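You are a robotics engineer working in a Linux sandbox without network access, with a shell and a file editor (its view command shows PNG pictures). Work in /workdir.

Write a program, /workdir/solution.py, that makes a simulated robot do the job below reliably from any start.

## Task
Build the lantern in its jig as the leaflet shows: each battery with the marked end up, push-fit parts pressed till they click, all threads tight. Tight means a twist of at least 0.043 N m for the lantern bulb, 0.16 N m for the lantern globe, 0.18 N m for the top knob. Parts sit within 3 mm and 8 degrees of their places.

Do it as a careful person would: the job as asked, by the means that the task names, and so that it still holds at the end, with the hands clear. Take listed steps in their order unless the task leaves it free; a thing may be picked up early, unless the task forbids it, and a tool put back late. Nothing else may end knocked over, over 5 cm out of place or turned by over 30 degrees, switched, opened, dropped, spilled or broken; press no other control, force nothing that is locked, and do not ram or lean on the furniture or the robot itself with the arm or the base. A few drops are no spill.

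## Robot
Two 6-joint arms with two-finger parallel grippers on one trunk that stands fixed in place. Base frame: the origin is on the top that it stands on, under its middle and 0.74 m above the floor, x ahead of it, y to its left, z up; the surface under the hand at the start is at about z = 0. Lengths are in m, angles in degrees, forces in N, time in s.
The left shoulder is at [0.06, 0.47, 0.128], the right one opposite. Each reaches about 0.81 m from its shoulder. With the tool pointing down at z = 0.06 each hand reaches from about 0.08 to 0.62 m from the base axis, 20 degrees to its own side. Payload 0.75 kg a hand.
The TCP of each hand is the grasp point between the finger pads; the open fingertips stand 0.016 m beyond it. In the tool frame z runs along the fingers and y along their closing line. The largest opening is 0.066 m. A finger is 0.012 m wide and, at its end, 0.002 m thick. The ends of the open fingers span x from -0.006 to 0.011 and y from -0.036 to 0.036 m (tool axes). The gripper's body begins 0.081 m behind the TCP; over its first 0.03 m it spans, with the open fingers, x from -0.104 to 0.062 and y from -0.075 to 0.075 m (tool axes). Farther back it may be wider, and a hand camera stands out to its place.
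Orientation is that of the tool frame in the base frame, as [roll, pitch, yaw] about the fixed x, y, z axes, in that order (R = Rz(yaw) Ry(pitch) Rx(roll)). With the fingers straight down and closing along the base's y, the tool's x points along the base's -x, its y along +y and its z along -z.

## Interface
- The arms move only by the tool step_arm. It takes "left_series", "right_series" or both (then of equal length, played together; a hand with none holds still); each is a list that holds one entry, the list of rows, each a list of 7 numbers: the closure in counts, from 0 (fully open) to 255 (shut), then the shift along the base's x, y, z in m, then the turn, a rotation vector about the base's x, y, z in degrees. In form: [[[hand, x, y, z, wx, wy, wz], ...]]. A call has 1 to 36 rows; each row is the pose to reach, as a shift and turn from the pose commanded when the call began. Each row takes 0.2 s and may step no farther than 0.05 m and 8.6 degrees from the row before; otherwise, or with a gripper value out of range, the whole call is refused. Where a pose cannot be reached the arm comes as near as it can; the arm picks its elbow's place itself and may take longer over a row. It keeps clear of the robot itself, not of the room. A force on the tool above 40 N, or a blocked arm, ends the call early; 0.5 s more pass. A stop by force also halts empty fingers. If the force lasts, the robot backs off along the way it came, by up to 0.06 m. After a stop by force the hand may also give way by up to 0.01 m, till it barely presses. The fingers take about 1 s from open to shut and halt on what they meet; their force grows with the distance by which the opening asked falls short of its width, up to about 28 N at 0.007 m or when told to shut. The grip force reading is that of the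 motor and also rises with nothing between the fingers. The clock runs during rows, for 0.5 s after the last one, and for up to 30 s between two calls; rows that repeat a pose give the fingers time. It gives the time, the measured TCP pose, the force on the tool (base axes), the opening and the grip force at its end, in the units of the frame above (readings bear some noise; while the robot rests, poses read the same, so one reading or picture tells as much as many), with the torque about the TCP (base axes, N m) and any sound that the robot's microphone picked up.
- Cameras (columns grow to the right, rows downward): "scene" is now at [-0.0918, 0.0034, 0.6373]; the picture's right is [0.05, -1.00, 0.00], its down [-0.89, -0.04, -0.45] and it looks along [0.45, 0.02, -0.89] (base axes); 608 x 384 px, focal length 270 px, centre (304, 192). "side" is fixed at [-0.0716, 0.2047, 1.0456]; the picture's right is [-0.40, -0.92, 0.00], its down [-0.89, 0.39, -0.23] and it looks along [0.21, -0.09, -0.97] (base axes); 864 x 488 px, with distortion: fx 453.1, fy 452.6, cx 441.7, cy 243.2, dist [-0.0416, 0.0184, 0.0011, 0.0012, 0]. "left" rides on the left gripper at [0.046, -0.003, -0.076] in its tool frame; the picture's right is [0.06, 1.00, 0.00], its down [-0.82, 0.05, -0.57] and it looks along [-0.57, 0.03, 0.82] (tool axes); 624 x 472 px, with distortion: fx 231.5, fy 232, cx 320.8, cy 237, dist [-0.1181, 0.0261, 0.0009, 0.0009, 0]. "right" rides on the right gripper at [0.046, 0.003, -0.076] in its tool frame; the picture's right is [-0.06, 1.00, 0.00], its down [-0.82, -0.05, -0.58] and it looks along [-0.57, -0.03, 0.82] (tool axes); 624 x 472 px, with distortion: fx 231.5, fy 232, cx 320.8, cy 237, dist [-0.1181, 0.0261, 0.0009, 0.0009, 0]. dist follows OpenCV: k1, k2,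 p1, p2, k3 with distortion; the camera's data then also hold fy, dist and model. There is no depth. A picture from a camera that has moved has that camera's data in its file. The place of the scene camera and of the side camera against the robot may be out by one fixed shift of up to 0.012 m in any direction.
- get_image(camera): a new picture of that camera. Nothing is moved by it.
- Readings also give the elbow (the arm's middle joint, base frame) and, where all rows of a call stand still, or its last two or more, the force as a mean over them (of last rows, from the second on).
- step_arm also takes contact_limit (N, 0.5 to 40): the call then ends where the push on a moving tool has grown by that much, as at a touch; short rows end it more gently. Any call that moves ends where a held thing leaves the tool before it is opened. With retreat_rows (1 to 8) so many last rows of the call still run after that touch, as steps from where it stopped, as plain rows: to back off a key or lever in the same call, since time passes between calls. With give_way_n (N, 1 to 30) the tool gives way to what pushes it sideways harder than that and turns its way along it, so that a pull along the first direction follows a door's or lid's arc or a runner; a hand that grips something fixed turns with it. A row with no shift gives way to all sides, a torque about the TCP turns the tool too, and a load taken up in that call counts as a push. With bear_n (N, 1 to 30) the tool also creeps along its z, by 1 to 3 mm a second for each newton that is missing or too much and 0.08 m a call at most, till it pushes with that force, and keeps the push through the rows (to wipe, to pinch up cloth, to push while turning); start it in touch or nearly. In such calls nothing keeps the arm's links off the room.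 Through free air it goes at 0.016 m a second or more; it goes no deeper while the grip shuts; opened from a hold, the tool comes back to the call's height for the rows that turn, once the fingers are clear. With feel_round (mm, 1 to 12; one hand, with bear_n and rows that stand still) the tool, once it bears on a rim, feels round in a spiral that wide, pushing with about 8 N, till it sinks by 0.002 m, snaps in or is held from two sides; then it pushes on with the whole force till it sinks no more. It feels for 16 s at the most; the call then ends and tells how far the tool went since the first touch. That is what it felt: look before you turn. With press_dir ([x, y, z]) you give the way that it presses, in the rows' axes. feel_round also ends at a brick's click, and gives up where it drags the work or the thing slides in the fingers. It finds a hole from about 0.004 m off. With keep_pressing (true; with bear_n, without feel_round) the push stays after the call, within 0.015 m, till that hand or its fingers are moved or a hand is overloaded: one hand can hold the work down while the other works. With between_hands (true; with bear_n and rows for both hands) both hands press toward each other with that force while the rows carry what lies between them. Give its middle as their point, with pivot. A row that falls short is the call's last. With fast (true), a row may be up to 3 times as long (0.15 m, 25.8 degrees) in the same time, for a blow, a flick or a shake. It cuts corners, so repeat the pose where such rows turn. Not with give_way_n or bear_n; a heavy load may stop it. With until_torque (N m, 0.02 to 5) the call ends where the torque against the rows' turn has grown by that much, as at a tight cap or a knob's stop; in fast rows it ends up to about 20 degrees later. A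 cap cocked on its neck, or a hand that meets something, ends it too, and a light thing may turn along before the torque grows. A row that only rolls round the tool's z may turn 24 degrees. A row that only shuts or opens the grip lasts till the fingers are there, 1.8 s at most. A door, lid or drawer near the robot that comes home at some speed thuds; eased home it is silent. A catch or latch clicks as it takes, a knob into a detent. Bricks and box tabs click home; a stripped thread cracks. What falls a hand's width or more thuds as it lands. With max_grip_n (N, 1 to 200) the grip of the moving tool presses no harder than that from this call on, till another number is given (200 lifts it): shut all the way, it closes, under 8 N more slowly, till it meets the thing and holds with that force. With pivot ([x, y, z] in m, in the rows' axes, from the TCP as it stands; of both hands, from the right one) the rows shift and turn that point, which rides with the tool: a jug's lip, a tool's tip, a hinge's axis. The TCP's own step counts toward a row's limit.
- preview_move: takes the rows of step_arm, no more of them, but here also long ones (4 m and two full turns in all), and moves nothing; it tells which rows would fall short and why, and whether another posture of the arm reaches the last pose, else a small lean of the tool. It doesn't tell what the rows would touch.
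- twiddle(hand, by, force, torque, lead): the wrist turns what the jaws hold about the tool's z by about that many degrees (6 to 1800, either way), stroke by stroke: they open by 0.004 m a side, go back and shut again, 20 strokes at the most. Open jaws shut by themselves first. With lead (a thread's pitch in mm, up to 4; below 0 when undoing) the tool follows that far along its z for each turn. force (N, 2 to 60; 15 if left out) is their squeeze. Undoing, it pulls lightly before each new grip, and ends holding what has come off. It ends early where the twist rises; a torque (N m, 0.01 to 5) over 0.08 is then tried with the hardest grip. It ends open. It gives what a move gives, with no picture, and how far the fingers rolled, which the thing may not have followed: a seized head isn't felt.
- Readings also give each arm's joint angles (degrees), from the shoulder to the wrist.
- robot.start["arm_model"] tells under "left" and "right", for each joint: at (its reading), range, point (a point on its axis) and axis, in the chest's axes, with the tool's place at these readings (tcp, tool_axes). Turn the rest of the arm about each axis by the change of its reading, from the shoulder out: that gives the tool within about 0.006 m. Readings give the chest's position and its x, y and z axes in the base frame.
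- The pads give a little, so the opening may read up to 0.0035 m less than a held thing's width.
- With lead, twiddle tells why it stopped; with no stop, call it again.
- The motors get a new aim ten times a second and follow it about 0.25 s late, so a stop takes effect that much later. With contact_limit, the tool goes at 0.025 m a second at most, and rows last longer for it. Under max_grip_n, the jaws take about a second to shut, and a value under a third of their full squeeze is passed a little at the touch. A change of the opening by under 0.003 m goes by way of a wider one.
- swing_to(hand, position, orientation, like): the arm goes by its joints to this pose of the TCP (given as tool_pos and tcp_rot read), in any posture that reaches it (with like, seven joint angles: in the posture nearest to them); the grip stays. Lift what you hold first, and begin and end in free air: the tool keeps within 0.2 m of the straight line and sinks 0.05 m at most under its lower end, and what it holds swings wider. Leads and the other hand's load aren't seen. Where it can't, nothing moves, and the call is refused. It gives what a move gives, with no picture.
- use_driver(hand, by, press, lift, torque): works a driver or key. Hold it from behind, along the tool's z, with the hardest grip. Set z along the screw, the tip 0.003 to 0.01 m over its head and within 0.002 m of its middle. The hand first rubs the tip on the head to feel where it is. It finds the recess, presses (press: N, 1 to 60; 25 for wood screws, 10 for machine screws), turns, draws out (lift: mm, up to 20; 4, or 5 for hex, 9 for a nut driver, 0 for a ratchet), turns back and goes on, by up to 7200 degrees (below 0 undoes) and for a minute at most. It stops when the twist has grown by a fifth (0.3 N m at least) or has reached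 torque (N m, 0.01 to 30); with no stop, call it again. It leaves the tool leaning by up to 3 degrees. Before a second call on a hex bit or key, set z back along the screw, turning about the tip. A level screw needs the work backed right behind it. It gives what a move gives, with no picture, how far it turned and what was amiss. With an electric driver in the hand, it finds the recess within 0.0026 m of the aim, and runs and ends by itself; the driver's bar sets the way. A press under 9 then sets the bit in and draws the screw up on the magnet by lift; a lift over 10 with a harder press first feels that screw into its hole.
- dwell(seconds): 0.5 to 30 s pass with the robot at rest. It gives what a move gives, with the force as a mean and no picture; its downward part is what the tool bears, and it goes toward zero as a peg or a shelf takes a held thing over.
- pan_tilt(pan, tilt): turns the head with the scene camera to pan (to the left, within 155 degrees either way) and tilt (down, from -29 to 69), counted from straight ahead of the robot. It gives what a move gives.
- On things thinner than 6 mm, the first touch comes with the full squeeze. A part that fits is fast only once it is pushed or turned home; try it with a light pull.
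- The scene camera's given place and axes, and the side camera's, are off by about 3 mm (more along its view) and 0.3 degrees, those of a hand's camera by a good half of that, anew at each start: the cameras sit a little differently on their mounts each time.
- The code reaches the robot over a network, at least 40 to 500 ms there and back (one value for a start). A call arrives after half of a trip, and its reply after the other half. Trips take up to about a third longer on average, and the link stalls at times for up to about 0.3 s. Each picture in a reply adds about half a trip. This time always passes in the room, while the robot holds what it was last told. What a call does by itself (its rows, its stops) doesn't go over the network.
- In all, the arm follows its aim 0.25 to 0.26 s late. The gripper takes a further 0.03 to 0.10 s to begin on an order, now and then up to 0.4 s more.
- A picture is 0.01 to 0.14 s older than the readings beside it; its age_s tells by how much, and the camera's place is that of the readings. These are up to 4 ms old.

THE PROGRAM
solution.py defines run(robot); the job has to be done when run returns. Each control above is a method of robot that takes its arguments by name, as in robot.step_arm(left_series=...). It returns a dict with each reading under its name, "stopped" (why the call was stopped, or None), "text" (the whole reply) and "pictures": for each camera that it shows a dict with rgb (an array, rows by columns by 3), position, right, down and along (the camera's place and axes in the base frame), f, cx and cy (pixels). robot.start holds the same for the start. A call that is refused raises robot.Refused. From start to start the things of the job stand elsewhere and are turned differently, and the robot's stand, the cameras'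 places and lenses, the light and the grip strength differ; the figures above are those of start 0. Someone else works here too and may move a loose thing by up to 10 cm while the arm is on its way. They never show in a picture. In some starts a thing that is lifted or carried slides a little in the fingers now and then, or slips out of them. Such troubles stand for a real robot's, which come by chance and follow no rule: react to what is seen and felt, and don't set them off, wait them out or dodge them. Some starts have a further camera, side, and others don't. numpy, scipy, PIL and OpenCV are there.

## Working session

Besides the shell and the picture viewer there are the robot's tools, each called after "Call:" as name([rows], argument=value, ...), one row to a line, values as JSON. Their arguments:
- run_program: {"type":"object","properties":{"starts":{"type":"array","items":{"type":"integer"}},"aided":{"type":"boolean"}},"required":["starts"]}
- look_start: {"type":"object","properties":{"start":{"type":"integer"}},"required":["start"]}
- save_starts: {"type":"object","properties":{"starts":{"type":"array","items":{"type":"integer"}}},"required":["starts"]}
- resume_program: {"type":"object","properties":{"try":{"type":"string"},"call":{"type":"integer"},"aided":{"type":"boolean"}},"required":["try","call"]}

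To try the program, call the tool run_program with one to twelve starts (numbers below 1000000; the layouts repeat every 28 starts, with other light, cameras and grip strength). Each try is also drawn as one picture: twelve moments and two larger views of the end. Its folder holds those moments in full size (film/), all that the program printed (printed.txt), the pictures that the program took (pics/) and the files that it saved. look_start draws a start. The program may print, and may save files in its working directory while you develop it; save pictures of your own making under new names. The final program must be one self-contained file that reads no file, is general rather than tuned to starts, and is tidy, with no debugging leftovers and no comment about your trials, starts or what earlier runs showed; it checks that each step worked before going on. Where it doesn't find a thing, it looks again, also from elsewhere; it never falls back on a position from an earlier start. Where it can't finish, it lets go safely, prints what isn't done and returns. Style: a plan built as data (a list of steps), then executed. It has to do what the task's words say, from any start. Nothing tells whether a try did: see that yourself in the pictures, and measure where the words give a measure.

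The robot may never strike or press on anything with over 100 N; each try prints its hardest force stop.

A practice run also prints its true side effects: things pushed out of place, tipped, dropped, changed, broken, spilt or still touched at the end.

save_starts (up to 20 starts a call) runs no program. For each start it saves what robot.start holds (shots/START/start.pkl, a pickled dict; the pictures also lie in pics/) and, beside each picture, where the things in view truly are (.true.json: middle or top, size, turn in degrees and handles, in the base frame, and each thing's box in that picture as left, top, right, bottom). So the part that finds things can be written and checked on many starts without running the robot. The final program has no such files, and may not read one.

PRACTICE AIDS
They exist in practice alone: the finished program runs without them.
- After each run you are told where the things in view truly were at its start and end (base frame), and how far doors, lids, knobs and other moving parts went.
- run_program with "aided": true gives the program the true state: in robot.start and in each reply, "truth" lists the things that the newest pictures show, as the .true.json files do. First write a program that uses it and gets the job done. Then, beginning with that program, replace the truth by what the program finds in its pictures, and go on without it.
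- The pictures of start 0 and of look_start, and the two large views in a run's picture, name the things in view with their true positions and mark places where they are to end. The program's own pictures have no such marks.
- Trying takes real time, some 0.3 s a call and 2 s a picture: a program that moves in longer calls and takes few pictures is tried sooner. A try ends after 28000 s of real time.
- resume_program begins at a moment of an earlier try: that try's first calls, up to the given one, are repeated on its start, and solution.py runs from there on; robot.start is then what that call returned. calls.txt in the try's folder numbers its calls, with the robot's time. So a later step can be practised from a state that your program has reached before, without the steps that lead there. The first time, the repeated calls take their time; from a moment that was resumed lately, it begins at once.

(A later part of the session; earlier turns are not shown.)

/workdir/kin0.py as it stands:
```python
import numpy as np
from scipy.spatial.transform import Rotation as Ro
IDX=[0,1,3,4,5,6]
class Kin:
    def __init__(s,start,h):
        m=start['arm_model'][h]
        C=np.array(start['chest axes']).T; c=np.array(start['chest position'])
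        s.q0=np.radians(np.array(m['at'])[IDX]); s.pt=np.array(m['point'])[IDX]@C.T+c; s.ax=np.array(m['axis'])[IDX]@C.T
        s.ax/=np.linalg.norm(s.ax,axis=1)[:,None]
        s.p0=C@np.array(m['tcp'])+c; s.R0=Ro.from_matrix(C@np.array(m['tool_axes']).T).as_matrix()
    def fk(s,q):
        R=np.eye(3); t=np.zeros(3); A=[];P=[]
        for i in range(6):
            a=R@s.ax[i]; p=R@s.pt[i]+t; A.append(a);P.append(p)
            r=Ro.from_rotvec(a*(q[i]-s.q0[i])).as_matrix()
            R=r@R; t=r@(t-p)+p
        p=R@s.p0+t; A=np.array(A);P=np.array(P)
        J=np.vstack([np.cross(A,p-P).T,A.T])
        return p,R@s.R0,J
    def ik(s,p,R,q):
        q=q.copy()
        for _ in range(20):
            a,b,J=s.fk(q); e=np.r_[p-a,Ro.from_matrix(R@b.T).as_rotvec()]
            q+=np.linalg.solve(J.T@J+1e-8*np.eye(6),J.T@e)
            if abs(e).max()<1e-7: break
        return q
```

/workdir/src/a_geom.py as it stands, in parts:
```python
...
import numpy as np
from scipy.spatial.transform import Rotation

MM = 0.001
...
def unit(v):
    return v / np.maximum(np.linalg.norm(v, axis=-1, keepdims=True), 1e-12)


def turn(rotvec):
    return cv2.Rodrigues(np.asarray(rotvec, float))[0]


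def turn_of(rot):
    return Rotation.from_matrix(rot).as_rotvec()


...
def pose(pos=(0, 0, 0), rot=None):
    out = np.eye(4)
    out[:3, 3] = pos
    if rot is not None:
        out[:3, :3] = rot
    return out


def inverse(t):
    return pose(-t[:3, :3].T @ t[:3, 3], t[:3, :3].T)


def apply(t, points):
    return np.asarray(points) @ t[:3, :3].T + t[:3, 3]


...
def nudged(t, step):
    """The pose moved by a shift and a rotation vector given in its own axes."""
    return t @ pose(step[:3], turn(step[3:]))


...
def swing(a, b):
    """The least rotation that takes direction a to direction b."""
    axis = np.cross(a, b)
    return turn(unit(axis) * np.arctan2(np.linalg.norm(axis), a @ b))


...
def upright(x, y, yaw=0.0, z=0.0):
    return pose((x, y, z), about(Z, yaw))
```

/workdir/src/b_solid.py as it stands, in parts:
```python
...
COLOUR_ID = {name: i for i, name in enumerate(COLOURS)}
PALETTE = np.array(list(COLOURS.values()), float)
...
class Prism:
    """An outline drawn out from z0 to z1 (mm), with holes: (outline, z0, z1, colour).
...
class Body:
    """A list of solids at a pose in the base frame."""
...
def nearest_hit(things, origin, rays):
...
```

View /workdir/v/a.png

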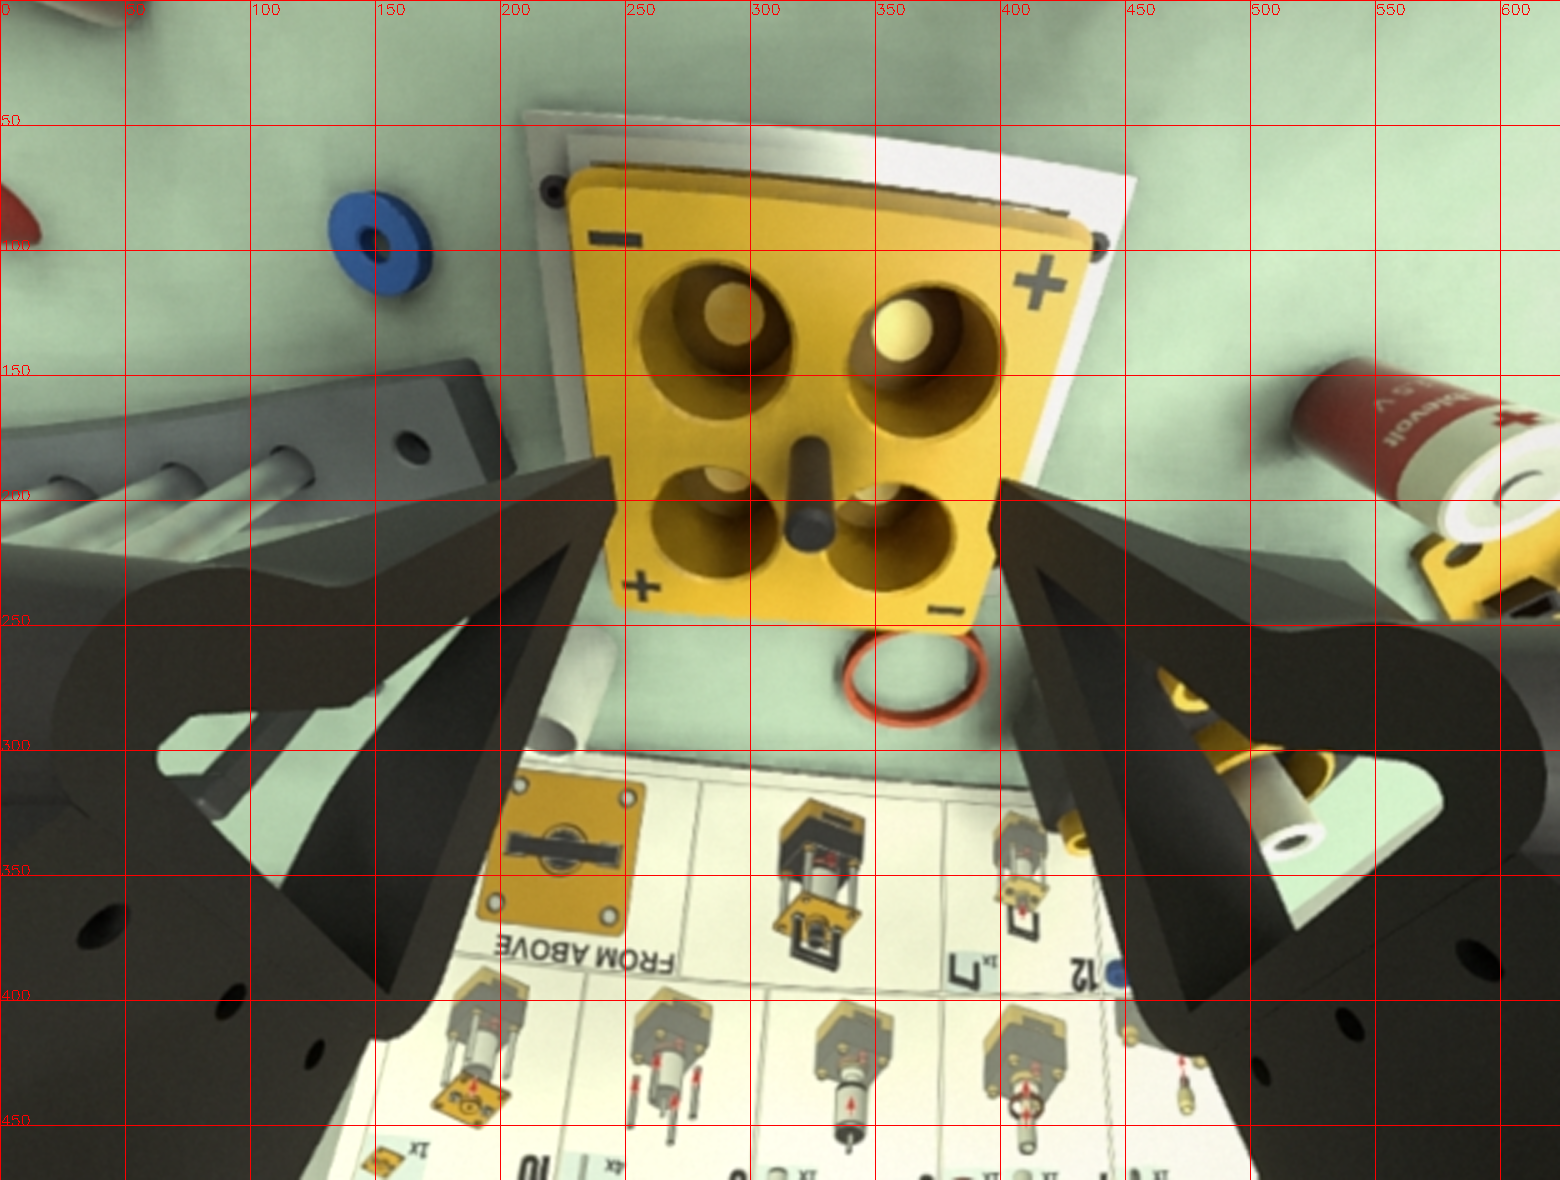

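```bash
cd /workdir/src; cat >> b_solid.py <<'E'

class Hull:
    """The convex hull of some points (mm); it only hides things."""

    def __init__(self, points, colour):
        self.planes = np.unique(ConvexHull(np.array(points) * MM).equations.round(9), axis=0)
        self.colour, self.trust = COLOUR_ID[colour], 0.0

    def cast(self, origin, rays):
        speed = rays @ self.planes[:, :3].T
        speed = np.where(np.abs(speed) < 1e-12, 1e-12, speed)
        t = -(self.planes[:, :3] @ origin + self.planes[:, 3]) / speed
        near = np.where(speed < 0, t, -np.inf).max(axis=1)
        far = np.where(speed > 0, t, np.inf).min(axis=1)
        return np.where((near < far) & (far > 0), np.maximum(near, 0), np.inf), np.full(len(rays), self.colour)

    def edges(self, eye):
        return []

E
sed -i 's/^from scipy.spatial.transform import Rotation/from scipy.spatial import ConvexHull\nfrom scipy.spatial.transform import Rotation/' a_geom.py
cat > d_view.py <<'E'

# ---------------------------------------------------------------- pictures

class View:
    """One picture with its lens and its place (camera to base frame)."""

    def __init__(self, picture):
        self.rgb = np.asarray(picture['rgb'])[..., :3].astype(np.float32)
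        self.smooth = cv2.GaussianBlur(self.rgb, (0, 0), 0.7)
        self.focal = np.array([picture['f'], picture.get('fy', picture['f'])], float)
        self.centre = np.array([picture['cx'], picture['cy']], float) - 0.5
        self.dist = np.array(picture.get('dist', np.zeros(5)), float)
        axes = np.array([picture['right'], picture['down'], picture['along']], float).T
        self.where = pose(picture['position'], Rotation.from_matrix(axes).as_matrix())
        self.size = np.array(self.rgb.shape[1::-1])

    @property
    def eye(self):
        return self.where[:3, 3]

    def distort(self, flat):
        k1, k2, p1, p2, k3 = self.dist
        x, y = flat[..., 0], flat[..., 1]
        r2 = np.minimum(x * x + y * y, 9.0)
        gain = 1 + r2 * (k1 + r2 * (k2 + r2 * k3))
        return np.stack([x * gain + 2 * p1 * x * y + p2 * (r2 + 2 * x * x),
                         y * gain + 2 * p2 * x * y + p1 * (r2 + 2 * y * y)], -1)

    def image_of(self, local):
        """Pixels of points given in the camera's frame."""
        return self.centre + self.focal * self.distort(local[..., :2] / np.maximum(local[..., 2:], 1e-3))

    def project(self, points):
        return self.image_of(apply(inverse(self.where), points))

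    def rays(self, pixels):
        want = (np.asarray(pixels, float) - self.centre) / self.focal
        flat = want.copy()
        for _ in range(12):
            flat = np.clip(flat + want - self.distort(flat), -3, 3)
        return unit(np.concatenate([flat, np.ones_like(flat[..., :1])], -1)) @ self.where[:3, :3].T

    def on_level(self, pixels, z=0.0):
        rays = self.rays(pixels)
        return self.eye + rays * ((z - self.eye[2]) / np.minimum(rays[..., 2:], -1e-3))

    def inside(self, pixels, margin=2):
        return np.all((pixels >= margin) & (pixels <= self.size - 1 - margin), axis=-1)

    def colours(self, pixels):
        grid = np.asarray(pixels, np.float32)
        rows = grid.reshape(len(grid), -1, 2)
        out = cv2.remap(self.smooth, rows[..., 0], rows[..., 1], cv2.INTER_CUBIC, borderMode=cv2.BORDER_REPLICATE)
        return out.reshape(grid.shape[:-1] + (3,))


TONE = np.array([[0.23, 0.23, 0.23], [0.8, -0.8, 0.0], [0.4, 0.4, -0.8]]).T


class Edges:
    """The visible edge samples of a body in a view, and the colour step expected across each."""

    def __init__(self, view, body, others=()):
        self.view = view
        points, tangents, trust, run = body.edges(view.eye)
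        world = apply(body.where, points)
        pixels = view.project(world)
        along = view.project(world + 1e-4 * tangents @ body.where[:3, :3].T) - pixels
        normals = unit(np.c_[-along[:, 1], along[:, 0]])
        rays = np.vstack([unit(world - view.eye), view.rays(pixels - 1.2 * normals), view.rays(pixels + 1.2 * normals)])
        own, own_colour = (a.reshape(3, -1) for a in body.cast(view.eye, rays))
        other, other_colour = (a.reshape(3, -1) for a in nearest_hit(others, view.eye, rays))
        distance = np.linalg.norm(world - view.eye, axis=1)
        colour = np.where(own <= other, own_colour, other_colour)
        self.step = (PALETTE[colour[2]] - PALETTE[colour[1]]) @ TONE
        self.any = (colour[1:] == COLOUR_ID['any']).any(axis=0)
        keep = (view.inside(pixels, 4) & (own[0] > distance - 0.4 * MM) & (other.min(axis=0) > distance - 1.5 * MM)
                & ((np.linalg.norm(self.step, axis=1) > 15) | (self.any & (colour[1] != colour[2])))
                & ((world - view.eye) @ view.where[:3, 2] > 0.02))
        self.step = unit(self.step)
        self.points, self.pixels, self.normals, self.trust, self.run = points, pixels, normals, trust, run
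        self.keep(keep)

    def keep(self, which):
        for name in ('points', 'pixels', 'normals', 'trust', 'run', 'step', 'any'):
            setattr(self, name, getattr(self, name)[which])

    def __len__(self):
        return len(self.points)

    def strength(self, slope):
        """How well colour slopes (samples by places by 3) match the expected steps."""
        size = np.linalg.norm(slope, axis=-1) + 1e-6
        agree = np.where(self.any[:, None], 0.7, np.einsum('nkc,nc->nk', slope, self.step) / size)
        return size * np.clip(agree * 2, 0, 1)

    def search(self, reach):
        """Per sample: how far along its normal the edge lies (pixels), and how clear it is (0 to 1)."""
        offsets = np.arange(-2 * reach - 2, 2 * reach + 3) / 2
        tone = self.view.colours(self.pixels[:, None] + offsets[:, None] * self.normals[:, None]) @ TONE
        strength = self.strength(tone[:, 2:] - tone[:, :-2])
        offsets = offsets[1:-1]
        left, middle, right = strength[:, :-2], strength[:, 1:-1], strength[:, 2:]
        liking = np.sqrt(middle) * ((middle >= left) & (middle > right)) * np.exp(-0.5 * (offsets[1:-1] / reach) ** 2)
        best = np.arange(len(self)), liking.argmax(axis=1)
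        bend = np.minimum(left[best] - 2 * middle[best] + right[best], -1e-6)
        offset = offsets[1:-1][best[1]] + 0.25 * np.clip((left[best] - right[best]) / bend, -1, 1)
        return offset, np.clip((middle[best] - 2.0) / 5, 0, 1) * (liking[best] > 0)

    def best_shift(self, reach):
        """The shift of the whole outline in the picture that fits best, and its score (0 to 1)."""
        reach = int(reach)
        slope_x, slope_y = (cv2.Sobel(self.view.smooth, cv2.CV_32F, *d, scale=0.125) @ TONE for d in ((1, 0), (0, 1)))
        pad = ((reach, reach), (reach, reach), (0, 0))
        slope_x, slope_y = np.pad(slope_x, pad), np.pad(slope_y, pad)
        total = np.zeros((2 * reach + 1, 2 * reach + 1))
        chosen = range(0, len(self), 1 + len(self) // 200)
        for i in chosen:
            u, v = np.round(self.pixels[i]).astype(int)
            window = np.s_[v:v + 2 * reach + 1, u:u + 2 * reach + 1]
            slope = slope_x[window] * self.normals[i, 0] + slope_y[window] * self.normals[i, 1]
            score = 0.6 * np.linalg.norm(slope, axis=-1) if self.any[i] else slope @ self.step[i]
            total += np.clip(score / 10, -0.3, 1)
        total = cv2.GaussianBlur(total, (0, 0), 0.8) / len(chosen)
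        v, u = np.unravel_index(total.argmax(), total.shape)
        return np.array([u - reach, v - reach], float), total[v, u]

E
cat > ../geo0.py <<'E'
import sys,pickle,copy,time
for f in ('a_geom','b_solid','d_view'): exec(open(f'/workdir/src/{f}.py').read())
np.set_printoptions(precision=2,suppress=True,linewidth=200)
def tool_pose(r,h): return pose(r[h+'_tool_pos'],Rotation.from_euler('xyz',r[h+'_tcp_rot'],degrees=True).as_matrix())
def fingers(w):
    out=[]
    for s in (-1,1):
        h=w*500
        out.append(Hull([(x,s*(h+y),z) for x,y,z in [(-6.5,-.3,16.5),(11.5,-.3,16.5),(-6.5,3,16.5),(11.5,3,16.5),(-22,-.3,-45),(17,-.3,-45),(-22,26,-45),(17,26,-45)]],'finger'))
    return out
def draw(view,items,scale=3,box=None,flip=True):
    im=np.ascontiguousarray(cv2.resize(view.rgb.astype(np.uint8)[...,::-1],None,fx=scale,fy=scale,interpolation=cv2.INTER_CUBIC))
    for px,col in items:
        for u,v in px: cv2.circle(im,(int(((u+.5)*scale-.5)*16),int(((v+.5)*scale-.5)*16)),20,col,-1,cv2.LINE_AA,4)
    if box is not None:
        b=(np.array(box)*scale).astype(int); im=cv2.getRectSubPix(im,(int(b[2]-b[0]),int(b[3]-b[1])),(float(b[0]+b[2])/2,float(b[1]+b[3])/2))
    return im[::-1,::-1] if flip else im
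def sheet(ims,cols,name='v/a.png'):
    h=max(i.shape[0] for i in ims); w=max(i.shape[1] for i in ims)
    ims=[np.pad(i,((0,h-i.shape[0]),(0,w-i.shape[1]),(0,0))) for i in ims]
    while len(ims)%cols: ims.append(ims[0]*0)
    cv2.imwrite('/workdir/'+name,np.vstack([np.hstack(ims[i:i+cols]) for i in range(0,len(ims),cols)]))
E
cd ..; cat > t.py <<'E'
from geo0 import *
L,M,st=pickle.load(open('runs/006_start0/log.pkl','rb'))
t,c,r,p=L[7]; v=View(p['pictures']['left']); T=tool_pose(r,'left'); v.where=inverse(T)@v.where; print(v.where*[1,1,1,1000])
def onplane(px,ax,val):
    d=v.rays(np.array(px,float)); return (v.eye+d*((val-v.eye[ax])/d[:,ax:ax+1]))*1000
print(onplane([(400,191),(396,212),(455,405),(470,421),(482,421),(502,471)],1,0.033))
print(onplane([(244,183),(247,203),(172,400),(155,415),(147,415),(120,471)],1,-0.033))
for y in (0.04,0.05,0.06): print(onplane([(495,218),(535,225),(570,248),(623,249)],1,y))
# base by PnP guess
vs=View(st['pictures']['side']); vc=View(st['pictures']['scene'])
v=View(p['pictures']['left'])
from scipy.optimize import least_squares
px=np.array([(287,136),(370,145),(286,209),(356,215),(323.5,213)])
for z in (0.04,0.05): print(v.on_level(px,z)*1000, v.on_level(np.array([(256,134),(317,138),(226,72),(438,95),(246,242),(388,254)]),z)*1000)
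E
python3 t.py
```

```text
[[   0.06   -0.82   -0.57   46.38]
 [   1.      0.05    0.04   -3.32]
 [  -0.     -0.57    0.82  -75.95]
 [   0.      0.      0.   1000.  ]]
[[  8.74  33.    14.29]
 [ -0.53  33.    12.6 ]
 [-14.18  33.   -57.67]
 [-10.71  33.   -62.02]
 [ -6.59  33.   -63.13]
 [ -7.49  33.   -70.38]]
[[  8.24 -33.    14.81]
 [ -1.52 -33.    15.58]
 [-11.95 -33.   -58.71]
 [ -7.77 -33.   -62.87]
 [ -5.01 -33.   -63.65]
 [ -5.43 -33.   -71.  ]]
[[ 22.8   40.   -31.04]
 [ 27.16  40.   -40.99]
 [ 27.54  40.   -48.8 ]
 [ 31.37  40.   -53.9 ]]
[[ 17.36  50.   -20.67]
 [ 22.72  50.   -32.92]
 [ 23.19  50.   -42.53]
 [ 27.91  50.   -48.81]]
[[ 11.92  60.   -10.3 ]
 [ 18.29  60.   -24.85]
 [ 18.84  60.   -36.26]
 [ 24.44  60.   -43.72]]
[[271.32 101.68  40.  ]
 [273.83 150.4   40.  ]
 [319.15 100.07  40.  ]
 [321.59 148.55  40.  ]
 [321.12 125.83  40.  ]] [[270.74  83.78  40.  ]
 [271.7  119.    40.  ]
 [239.44  70.24  40.  ]
 [243.66 183.83  40.  ]
 [348.53  68.84  40.  ]
 [355.4  179.13  40.  ]]
[[269.29 102.81  50.  ]
 [271.62 148.05  50.  ]
 [313.7  101.31  50.  ]
 [315.97 146.33  50.  ]
 [315.53 125.23  50.  ]] [[268.75  86.19  50.  ]
 [269.64 118.89  50.  ]
 [239.69  73.62  50.  ]
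 [243.61 179.08  50.  ]
 [340.98  72.33  50.  ]
 [347.35 174.72  50.  ]]
```

```bash
cd /workdir; cat >> geo0.py <<'E'
from scipy.optimize import least_squares
def fit_one(view,body,others=(),reaches=(8,5,3,2),shift=30,prior=(0.02,0.1)):
    """move the body only (6 dof)"""
    b0=body.where.copy()
    if shift:
        e=Edges(view,body,others); s,sc=e.best_shift(shift)
        c=apply(body.where,e.points.mean(0)); px=view.project(c); d=np.linalg.norm(c-view.eye)
        Rr=swing(view.rays(px),view.rays(px+s))
        body.where=pose(view.eye)@pose(rot=Rr)@pose(-view.eye)@body.where
    b0=body.where.copy()
    for reach in reaches:
        e=Edges(view,body,others); off,w=e.search(reach); tgt=e.pixels+off[:,None]*e.normals
        def f(x):
            T=nudged(b0,x); return np.r_[w*((view.project(apply(T,e.points))-tgt)*e.normals).sum(1),x[:3]/prior[0],x[3:]/prior[1]]
        s=least_squares(f,gap(b0,body.where),loss='cauchy',f_scale=reach/5,x_scale=[1e-3]*3+[1e-2]*3)
        body.where=nudged(b0,s.x)
    return e,tgt,w,s.fun[:-6]
def geofit(fn,P,free,views,poses,others,reaches=(5,3,2,2),fixrot=None,verbose=True):
    """fn(P)->solids ; poses per view are free"""
    P=dict(P)
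    for reach in reaches:
        H=np.zeros((len(free)+6*len(views),)*2); obs=[]
        for k,v in enumerate(views):
            b=Body(fn(P),poses[k]); full=b.edges(v.eye)[0]
            e=Edges(v,b,others[k]); off,w=e.search(reach); tgt=e.pixels+off[:,None]*e.normals
            idx=[np.argmin(((full-p)**2).sum(1)) for p in e.points]
            dP=[]
            for n in free:
                Q=dict(P); Q[n]+=0.01; dP.append((Body(fn(Q),poses[k]).edges(v.eye)[0][idx]-e.points)/0.01)
            obs.append((e,tgt,w,np.array(dP)))
        x=np.zeros(len(H))
        for it in range(6):
            H[:]=0; g=np.zeros(len(H)); allr=[]
            for k,(v,(e,tgt,w,dP)) in enumerate(zip(views,obs)):
                ii=np.r_[np.arange(len(free)),len(free)+6*k+np.arange(6)]
                def f(y): return ((v.project(apply(nudged(poses[k],y[-6:]),e.points+np.tensordot(y[:-6],dP,1)))-tgt)*e.normals).sum(1)
                y=x[ii]; r=f(y); J=np.array([(f(y+1e-6*np.eye(len(y))[j])-r)/1e-6 for j in range(len(y))]).T
                ww=w/(1+(r/(0.25*reach))**2); H[np.ix_(ii,ii)]+=J.T@(J*ww[:,None]); g[ii]+=J.T@(ww*r); allr.append(r[w>0.5])
            lam=np.r_[np.full(len(free),0.05),np.tile([1/0.01**2]*3+[fixrot or 1/0.1**2]*3,len(views))]
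            x-=np.linalg.solve(H+np.diag(lam),g+lam*x)
        for j,n in enumerate(free): P[n]+=x[j]
        for k in range(len(views)): poses[k]=nudged(poses[k],x[len(free)+6*k:][:6])
    sd=np.sqrt(np.diag(np.linalg.inv(H+np.diag(lam))))*0.4
    if verbose: print(' '.join('%s=%.2f(%.2f)'%(n,P[n],sd[j]) for j,n in enumerate(free)),' med res %.2f'%np.median(abs(np.concatenate(allr))))
    return P
def show(view,body,others=(),reach=2,scale=3,pad=12,size=None):
    e=Edges(view,body,others); off,w=e.search(reach)
    box=np.r_[e.pixels.min(0)-pad,e.pixels.max(0)+pad]
    if size: scale=size/(box[2:]-box[:2]).max()
    good=(w>0.5)&(abs(off)<0.8)
    return draw(view,[(e.pixels[good],(255,0,255)),(e.pixels[~good],(0,0,255))],scale,box)
def load_views(run,tag=None):
    L,M,st=pickle.load(open(f'/workdir/runs/{run}/log.pkl','rb')); out=[]
    for t,c,r,p in L:
        if tag and t!=tag: continue
        v=View(p['pictures'][c]); v.cam=c; v.r=r; v.tag=t
        if c in('left','right'):
            v.tool=tool_pose(r,c); v.others=[Body(fingers(r[c+'_grip_width']),v.tool)]
        else: v.others=[]
        out.append(v)
    return out,st
E
cat > t.py <<'E'
from geo0 import *
O=Outline
def base(P):
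    w=P['w']; wells=[(sx*w,sy*w) for sx in(-1,1) for sy in(-1,1)]; top=P['top']; m=P['m']
    s=[Prism(O((P['body'],)*2,corner=7),4,P['sh'],'yellow','ochre',holes=[(O(P['wr'],a),P['floor'],99,'well') for a in wells],edges='t'),
       Prism(O((P['lip'],)*2,corner=6),P['sh'],top,'yellow','ochre',holes=[(O(P['wr'],a),0,top,'ochre') for a in wells],edges='th'),
       Prism(O(P['pr']),top,P['pz'],'black',edges='tf')]
    s+=[Prism(O(P['cr'],a),P['floor'],P['floor']+0.5,'gold',edges='t') for a in wells]
    for sx in(-1,1):
        for sy in(-1,1):
            s.append(Prism(O((P['mw'],P['ml']),(sx*m,sy*m)),top,top+.1,'black',edges='t'))
            if sx*sy<0: s.append(Prism(O((P['ml'],P['mw']),(sx*m,sy*m)),top,top+.1,'black',edges='t'))
    s.append(Prism(O((P['jx'],P['jy'])),0,P['jz'],'white',edges=''))
    return s
P=dict(w=23,top=47,sh=42,body=56,lip=53,wr=17,floor=8,pr=4.5,pz=78,cr=8.5,m=42,mw=1.2,ml=5.5,jx=68,jy=78,jz=4)
views,st=load_views('006_start0','base')
poses=[]
for v in views:
    b=Body(base(P),upright(0.294,0.124)); e,t,w,r=fit_one(v,b,v.others); poses.append(b.where); print('%.2f'%np.median(abs(r)),end=' ')
for k in range(2): P=geofit(base,P,[n for n in P if n not in('w','top','jx','jy','jz')],views,poses,[v.others for v in views])
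pickle.dump((P,poses),open('v/base.pkl','wb'))
sheet([show(views[i],Body(base(P),poses[i]),views[i].others,size=620) for i in (1,3,13,15,17,20)],3)
for v,T in zip(views,poses): print(T[:3,3]*1000,np.degrees(turn_of(T[:3,:3])),v.r['left_tcp_rot'])
E
time python3 t.py
```

```text
0.31 0.32 0.24 0.24 0.28 0.25 0.23 0.32 0.23 0.24 0.33 0.27 0.32 0.30 0.33 0.33 0.30 0.30 0.29 0.26 0.29 0.35 0.19 0.31 0.26 0.24 0.24 sh=38.43(0.10) body=56.17(0.02) lip=53.14(0.02) wr=16.90(0.01) floor=10.44(0.05) pr=4.85(0.01) pz=83.61(0.05) cr=8.11(0.01) m=43.72(0.01) mw=1.34(0.01) ml=5.49(0.01)  med res 0.16
sh=38.37(0.10) body=56.19(0.02) lip=53.15(0.02) wr=16.90(0.01) floor=10.45(0.05) pr=4.85(0.01) pz=83.63(0.05) cr=8.11(0.01) m=43.72(0.01) mw=1.34(0.01) ml=5.48(0.01)  med res 0.16
[289.57 127.43   0.65] [ 1.41  1.97 -2.33] [179.8, 0.2, 179.8]
[293.1  125.87   0.29] [ 1.46  1.86 -2.06] [-179.5, 0.7, 179.8]
[293.44 125.53   0.38] [ 1.31  2.11 -2.05] [-179.5, 0.4, 135.4]
[293.61 124.96   0.53] [ 1.4   2.16 -2.03] [-179.1, 0.4, 90.2]
[293.48 124.61   0.4 ] [ 1.44  2.16 -2.04] [-178.7, 0.5, 45.2]
[293.34 124.7    0.63] [ 1.52  2.13 -2.18] [-178.6, 1.3, 0.6]
[293.65 124.87   0.48] [ 1.32  2.21 -2.05] [-178.7, -0.2, 89.5]
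[293.3  125.28   0.34] [ 1.41  1.87 -2.02] [179.3, 0.0, 179.7]
[292.89 124.87   0.47] [ 1.48  2.05 -1.93] [178.8, 1.2, -135.1]
[292.8  124.9    0.55] [ 1.58  2.14 -1.96] [179.8, 1.9, -90.5]
[289.78 127.03   0.73] [ 1.42  2.05 -2.29] [178.1, -0.7, -179.7]
[286.92 129.5    0.94] [ 1.38  1.77 -2.61] [179.8, 0.4, -179.7]
[290.07 126.77   0.41] [ 1.25  2.19 -2.31] [-178.6, -0.7, 90.1]
[297.5  131.73  -1.55] [ 2.83  0.95 -0.81] [-179.3, 25.8, -179.8]
[296.07 126.72  -3.29] [ 1.68  1.09 -1.78] [-179.2, 24.0, 120.2]
[297.21 125.06  -5.69] [ 1.6   0.44 -1.61] [-179.2, 44.1, 120.0]
[291.85 123.73   3.13] [ 0.84  2.73 -1.96] [-179.4, -19.7, 120.2]
[295.28 129.75   0.24] [ 2.59  1.94 -0.94] [155.6, -1.5, 119.9]
[292.91 119.71   3.13] [-0.48  1.96 -2.71] [-154.7, -0.3, 120.4]
[287.82 124.7   -5.8 ] [ 1.55  2.06 -2.29] [-179.6, -0.4, 135.1]
[296.56 126.99  -0.25] [ 1.69  2.02 -2.36] [179.7, 0.6, 179.7]
[291.76 130.35   5.04] [ 1.16  2.23 -2.55] [179.7, 0.4, 179.8]
[284.14 126.65   3.53] [ 0.52  2.36 -2.36] [179.0, -0.7, -179.8]
[281.35 121.05  -7.61] [ 1.35  1.96 -2.21] [-179.2, 0.0, 120.3]
[292.2  125.74   0.28] [ 1.26  2.16 -2.17] [-179.6, -1.3, 123.9]
[291.96 126.18   0.2 ] [ 1.29  2.09 -2.15] [-179.6, -0.1, 123.8]
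[292.04 125.79   0.17] [ 1.3   2.11 -2.14] [-179.6, -0.1, 123.9]
real	0m13.431s
user	0m13.222s
sys	0m0.569s
```

View /workdir/v/a.png

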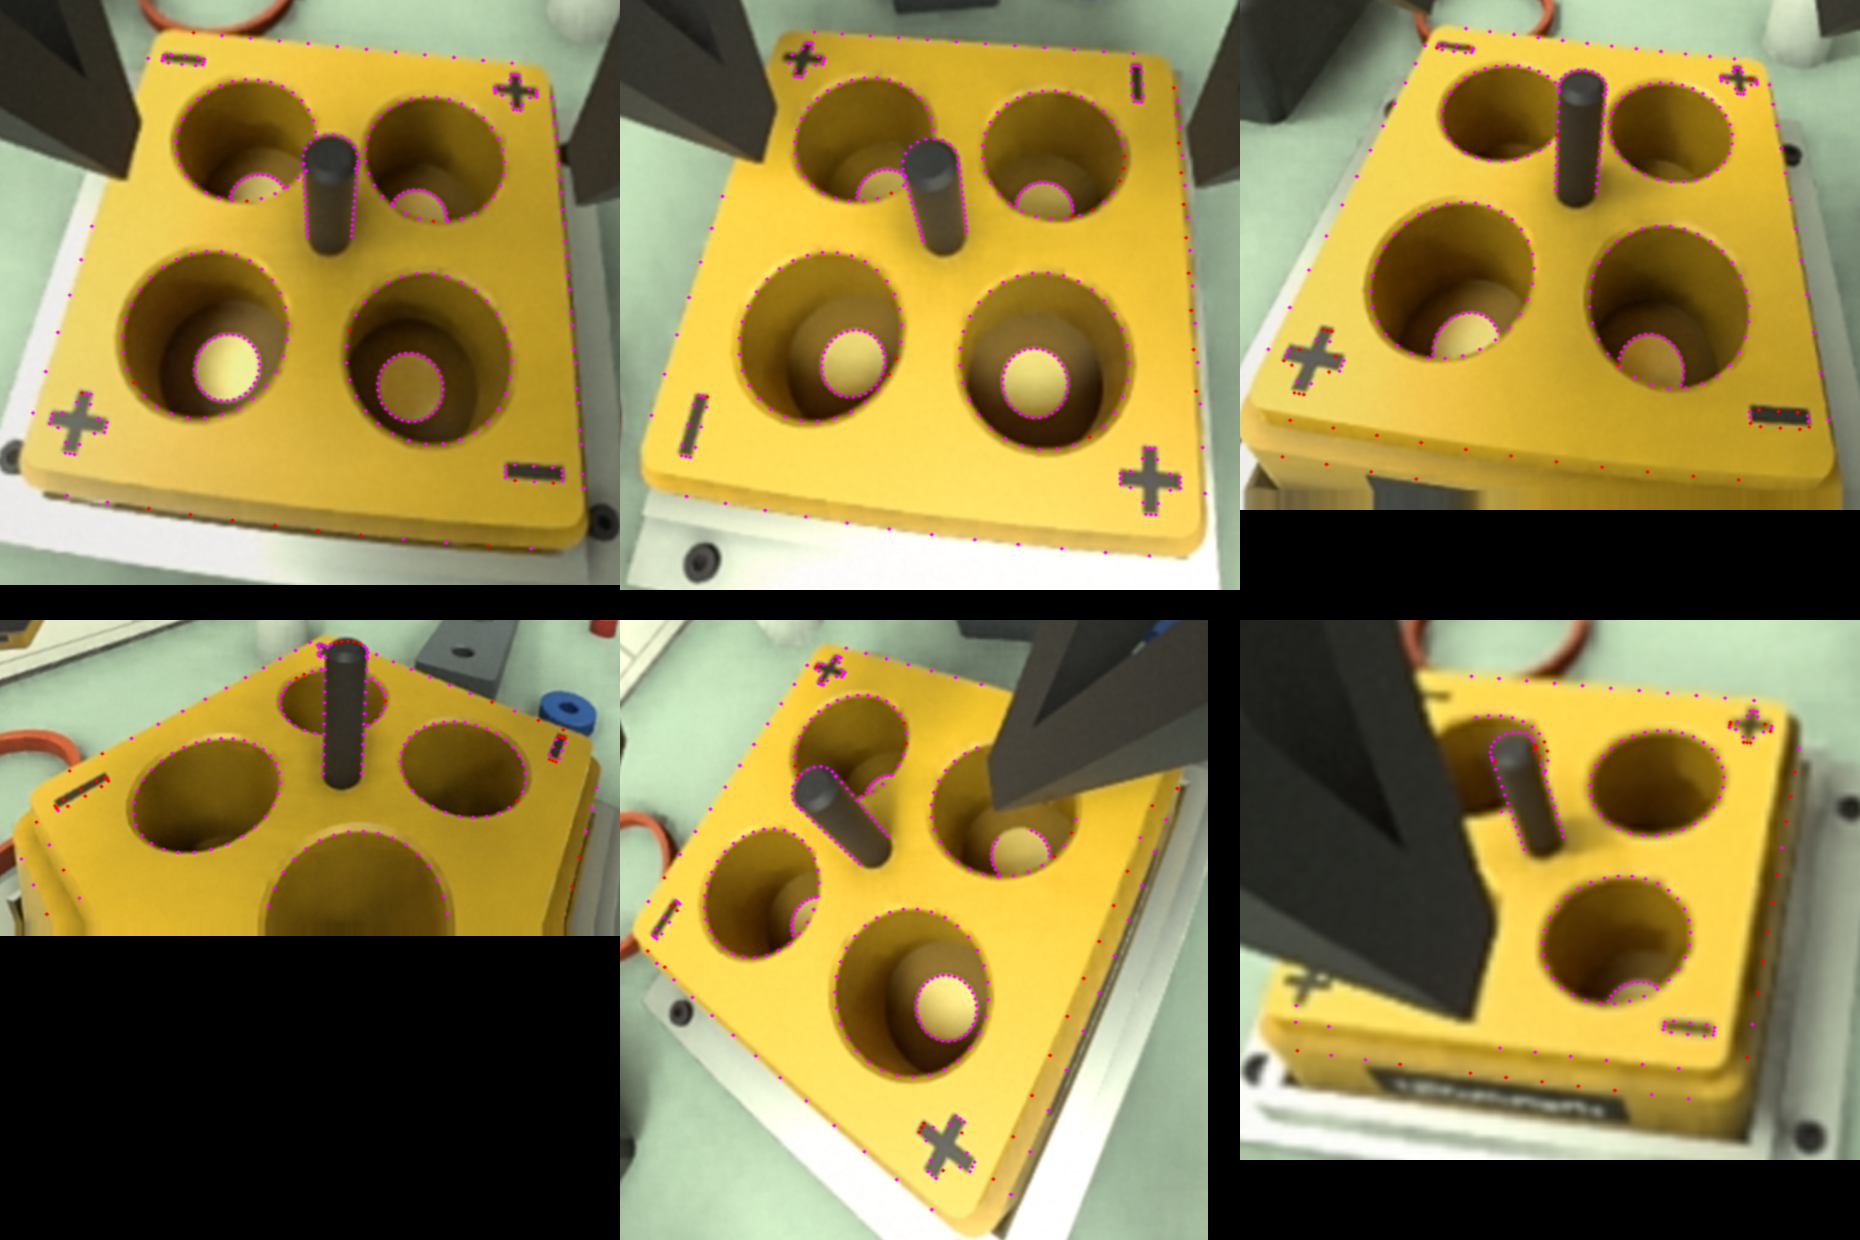

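```bash
cd /workdir; cat > t2.py <<'E'
from geo0 import *
from kin0 import *
import t as tt
E
cat > gb.py <<'E'
from geo0 import *
O=Outline
def base(P):
    w=P['w']; wells=[(sx*w,sy*w) for sx in(-1,1) for sy in(-1,1)]; top=P['top']; m=P['m']
    s=[Prism(O((P['body'],)*2,corner=7),4,P['sh'],'yellow','ochre',holes=[(O(P['wr'],a),P['floor'],99,'well') for a in wells],edges='t'),
       Prism(O((P['lip'],)*2,corner=6),P['sh'],top,'yellow','ochre',holes=[(O(P['wr'],a),0,top,'ochre') for a in wells],edges='th'),
       Prism(O(P['pr']),top,P['pz'],'black',edges='tf')]
    s+=[Prism(O(P['cr'],a),P['floor'],P['floor']+0.5,'gold',edges='t') for a in wells]
    for sx in(-1,1):
        for sy in(-1,1):
            s.append(Prism(O((P['mw'],P['ml']),(sx*m,sy*m)),top,top+.1,'black',edges='t'))
            if sx*sy<0: s.append(Prism(O((P['ml'],P['mw']),(sx*m,sy*m)),top,top+.1,'black',edges='t'))
    s.append(Prism(O((P['jx'],P['jy'])),0,P['jz'],'white',edges=''))
    return s
PB=pickle.load(open('/workdir/v/base.pkl','rb'))[0]
E
cat > t2.py <<'E'
from gb import *
from kin0 import *
for run in ('006_start0','006_start28'):
    views,st=load_views(run,'base'); k=Kin(st,'left'); data=[]
    for v in views:
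        b=Body(base(PB),upright(0.294,0.124)); e,t,w,r=fit_one(v,b,v.others)
        q=k.ik(v.tool[:3,3],v.tool[:3,:3],np.radians(np.array(v.r['left_joint angles'])[IDX]))
        data.append((q,inverse(v.tool)@v.where,inverse(v.where)@b.where,np.array(v.r['left_ft_force']),np.array(v.r['left_moment'])))
    pickle.dump((k,data),open(f'v/k_{run}.pkl','wb'))
E
python3 t2.py
cat > t3.py <<'E'
from gb import *
from kin0 import *
def joints(k,q):
    R=np.eye(3); t=np.zeros(3); A=[];P=[]
    for i in range(6):
        a=R@k.ax[i]; p=R@k.pt[i]+t; A.append(a);P.append(p)
        r=turn(a*(q[i]-k.q0[i])); R=r@R; t=r@(t-p)+p
    return np.array(A),np.array(P),pose(R@k.p0+t,R@k.R0)
for run in ('006_start0','006_start28'):
  k,data=pickle.load(open(f'v/k_{run}.pkl','rb'))
  for mode in ('off','off+sag','off+sag+F','tool','tool+off','all'):
    def res(x,pr=True):
        out=[]
        B=upright(x[0],x[1],x[3],x[2])
        for q,M,rel,F,Mo in data:
            A,P,T=joints(k,q); dq=np.zeros(6)
            if mode!='tool': dq=dq+x[10:16]
            if 'sag' in mode or mode=='all':
                com=[P[2]*.6+P[1]*.4,P[3],P[4]*.4+T[:3,3]*.6]; m=[0.8,0.7,1.0]
                tau=np.array([sum(m[i]*A[j]@np.cross(com[i]-P[j],-Z*9.81) for i in range(3) if j<=[1,2,5][i]) for j in range(6)])
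                dq=dq+x[16:22]*tau
            if 'F' in mode or mode=='all':
                J=k.fk(q)[2]; dq=dq+x[22:28]*(J.T@np.r_[F,Mo])
            T=joints(k,q+np.radians(dq))[2]
            if 'tool' in mode or mode=='all': T=nudged(T,np.r_[x[28:31]*1e-3,np.radians(x[31:34])])
            C=nudged(T@M,np.r_[x[4:7]*1e-3,np.radians(x[7:10])])
            g=gap(B,C@rel); out.append(np.r_[g[:3]*1e3,np.degrees(g[3:])])
        out=np.array(out)
        if not pr: return out
        return np.r_[(out/[.3,.3,.3,.15,.15,.1]).ravel(),x[4:7]/2,x[7:10]/.2,x[10:16]/3,x[16:28]/3,x[28:31]/5,x[31:34]/3,x[2]/.003,x[3]/1]
    x=np.zeros(34); x[:2]=.294,.124
    s=least_squares(res,x,x_scale='jac'); x=s.x; r=res(x,False)
    print(run,mode,'rms',r.std(0),'\n  base',x[:3]*1e3,'%.2f'%x[3],'cam',x[4:10],'off',x[10:16],'sag',x[16:22],'F',x[22:28],'tool',x[28:34])
E
python3 t3.py
```

```text
006_start0 off rms [0.25 0.21 0.31 0.11 0.13 0.05] 
  base [304.05 115.5   -1.27] 0.02 cam [-0.53 -0.48  1.25  0.05  0.03  0.02] off [ 0.22  0.34 -0.4  -1.07 -2.22  2.62] sag [0. 0. 0. 0. 0. 0.] F [0. 0. 0. 0. 0. 0.] tool [0. 0. 0. 0. 0. 0.]
006_start0 off+sag rms [0.23 0.21 0.31 0.11 0.12 0.05] 
  base [304.15 115.59  -2.69] 0.02 cam [-0.54 -1.28  2.33  0.05  0.03  0.02] off [ 0.2   0.33 -0.19 -1.06 -2.25  2.59] sag [ 0.    0.   -0.04  0.21  0.29  0.01] F [0. 0. 0. 0. 0. 0.] tool [0. 0. 0. 0. 0. 0.]
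006_start0 off+sag+F rms [0.2  0.18 0.29 0.11 0.12 0.05] 
  base [304.   115.51  -2.01] 0.02 cam [-0.61 -1.07  1.97  0.04  0.05  0.04] off [ 0.21  0.33 -0.19 -1.04 -2.19  2.6 ] sag [-0.   -0.   -0.05  0.17  0.27  0.  ] F [-0.01 -0.03  0.02 -0.01 -0.05 -0.  ] tool [0. 0. 0. 0. 0. 0.]
006_start0 tool rms [1.42 2.   2.45 0.93 0.89 0.28] 
  base [292.76 125.32   3.6 ] 0.72 cam [-0.36 -0.44 -0.83  0.03 -0.04 -0.08] off [-0. -0. -0. -0.  0.  0.] sag [ 0.  0.  0.  0. -0.  0.] F [ 0. -0. -0.  0.  0. -0.] tool [ 1.56 -0.23 -3.32 -0.1  -1.54 -2.8 ]
006_start0 tool+off rms [0.25 0.21 0.31 0.11 0.13 0.05] 
  base [304.05 115.5   -1.29] 0.02 cam [-0.18 -0.14  0.16  0.   -0.    0.  ] off [ 0.22  0.34 -0.4  -1.07 -2.22  1.31] sag [ 0. -0. -0. -0. -0.  0.] F [ 0.  0. -0.  0. -0.  0.] tool [-0.31 -0.29  1.14 -0.03  0.05 -1.31]
006_start0 all rms [0.2  0.18 0.29 0.11 0.12 0.05] 
  base [304.01 115.51  -2.26] 0.02 cam [-0.18 -0.19  0.28  0.   -0.    0.  ] off [ 0.21  0.34 -0.2  -1.04 -2.2   1.3 ] sag [-0.   -0.   -0.05  0.2   0.29 -0.  ] F [-0.01 -0.03  0.02 -0.01 -0.05 -0.  ] tool [-0.24 -0.33  2.12 -0.06  0.04 -1.3 ]
006_start28 off rms [0.3  0.27 0.27 0.08 0.13 0.05] 
  base [304.34 116.17  -1.36] 0.02 cam [-1.39  0.38 -0.46 -0.03 -0.15 -0.11] off [ 0.21  0.38 -0.39 -1.15 -2.19  2.78] sag [0. 0. 0. 0. 0. 0.] F [0. 0. 0. 0. 0. 0.] tool [0. 0. 0. 0. 0. 0.]
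006_start28 off+sag rms [0.26 0.26 0.27 0.09 0.11 0.05] 
  base [304.74 115.77  -3.55] 0.02 cam [-1.4  -0.62  0.87 -0.04 -0.14 -0.11] off [ 0.18  0.59 -0.52 -1.14 -2.24  2.76] sag [-0.   -0.01  0.02  0.22  0.31  0.01] F [0. 0. 0. 0. 0. 0.] tool [0. 0. 0. 0. 0. 0.]
006_start28 off+sag+F rms [0.24 0.22 0.26 0.09 0.11 0.05] 
  base [304.57 115.62  -2.75] 0.02 cam [-1.45 -0.34  0.47 -0.05 -0.13 -0.09] off [ 0.21  0.58 -0.48 -1.13 -2.17  2.78] sag [ 0.   -0.01 -0.01  0.17  0.27  0.01] F [ 0.   -0.03  0.02 -0.04 -0.04  0.26] tool [0. 0. 0. 0. 0. 0.]
006_start28 tool rms [1.42 2.03 2.39 0.94 0.87 0.29] 
  base [292.77 125.42   3.72] 0.72 cam [-0.59 -0.23 -0.85 -0.05 -0.12  0.07] off [-0. -0. -0.  0.  0.  0.] sag [ 0. -0. -0.  0.  0. -0.] F [-0.  0. -0.  0. -0.  0.] tool [ 1.9  -1.2  -4.95  0.09 -1.53 -3.14]
006_start28 tool+off rms [0.3  0.27 0.27 0.08 0.13 0.05] 
  base [304.34 116.17  -1.34] 0.02 cam [-0.15 -0.04 -0.03  0.    0.   -0.01] off [ 0.2   0.38 -0.39 -1.15 -2.18  1.39] sag [ 0.  0.  0.  0.  0. -0.] F [-0. -0. -0. -0.  0.  0.] tool [-0.26 -1.46 -0.63  0.18 -0.04 -1.39]
006_start28 all rms [0.24 0.22 0.26 0.09 0.11 0.05] 
  base [304.57 115.62  -2.82] 0.02 cam [-0.12 -0.08  0.09 -0.    0.   -0.01] off [ 0.21  0.59 -0.49 -1.13 -2.17  1.39] sag [-0.   -0.01 -0.    0.18  0.27  0.01] F [ 0.   -0.03  0.02 -0.04 -0.04  0.25] tool [-0.19 -1.52  0.48  0.15 -0.06 -1.39]
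```

```bash
cd /workdir
cat > t3.py <<'E'
from kin0 import *
import pickle
np.set_printoptions(precision=2,suppress=True,linewidth=200)
for run,h in [('006_start0','left'),('006_start28','left')]:
  L,M,st=pickle.load(open(f'runs/{run}/log.pkl','rb'))
  k=Kin(st,h); rows=[];prev=None
  for i,(hh,p,R,r,dt,n) in enumerate(M[:-1]):
    if hh!=h: continue
    q=np.radians(np.array(r[h+'_joint angles'])[IDX]); pm=np.array(r[h+'_tool_pos']); Rm=Ro.from_euler('xyz',r[h+'_tcp_rot'],degrees=True).as_matrix()
    qm=k.ik(pm,Rm,q); qc=k.ik(p,R,q); J=k.fk(qm)[2]
    tau=J.T@np.r_[r[h+'_ft_force'],r[h+'_moment']]
    if prev is not None: rows.append((np.degrees(qc-qm),tau,np.degrees(qm-prev),np.degrees(qm),np.degrees(q-qm)))
    prev=qm
  lag,tau,dq,qm,dd=[np.array(a) for a in zip(*rows)]
  print(run,'ik-read',dd.mean(0),dd.std(0))
  for j in range(6):
    A=np.c_[lag[:,j],np.ones(len(lag))]; c=np.linalg.lstsq(A,tau[:,j],rcond=None)[0]
    up=dq[:,j]>0.4; dn=dq[:,j]<-0.4
    print(j,'Nm/deg %.3f off %.3f res %.3f'%(*c,(A@c-tau[:,j]).std()),'| up lag %.2f+-%.2f tau %.2f+-%.2f | down lag %.2f+-%.2f tau %.2f+-%.2f'%(lag[up,j].mean(),lag[up,j].std(),tau[up,j].mean(),tau[up,j].std(),lag[dn,j].mean(),lag[dn,j].std(),tau[dn,j].mean(),tau[dn,j].std()))
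  import matplotlib
E
python3 t3.py 2>&1 | tail -20
```

```text
006_start0 ik-read [ 0.05 -0.02 -0.02  0.    0.04  0.04] [0.04 0.05 0.05 0.05 0.05 0.05]
0 Nm/deg -0.038 off 0.044 res 0.241 | up lag 0.35+-0.36 tau -0.03+-0.27 | down lag 0.24+-0.37 tau 0.13+-0.26
1 Nm/deg 0.011 off 0.212 res 0.764 | up lag 0.69+-0.52 tau 0.23+-0.77 | down lag -0.71+-0.76 tau 0.09+-0.62
2 Nm/deg -2.413 off -0.829 res 1.368 | up lag 0.05+-0.30 tau -1.68+-0.82 | down lag -0.79+-0.66 tau 2.17+-0.69
3 Nm/deg -0.024 off 0.012 res 0.126 | up lag -0.96+-1.08 tau 0.05+-0.14 | down lag -0.43+-0.97 tau -0.05+-0.16
4 Nm/deg 0.291 off 0.063 res 1.031 | up lag -0.22+-0.85 tau 0.81+-0.76 | down lag -0.17+-0.49 tau -0.61+-0.75
5 Nm/deg -0.004 off 0.008 res 0.024 | up lag 0.70+-0.92 tau -0.01+-0.02 | down lag 0.52+-1.03 tau 0.02+-0.02
Traceback (most recent call last):
  File "/workdir/t3.py", line 20, in <module>
    import matplotlib
ModuleNotFoundError: No module named 'matplotlib'
```

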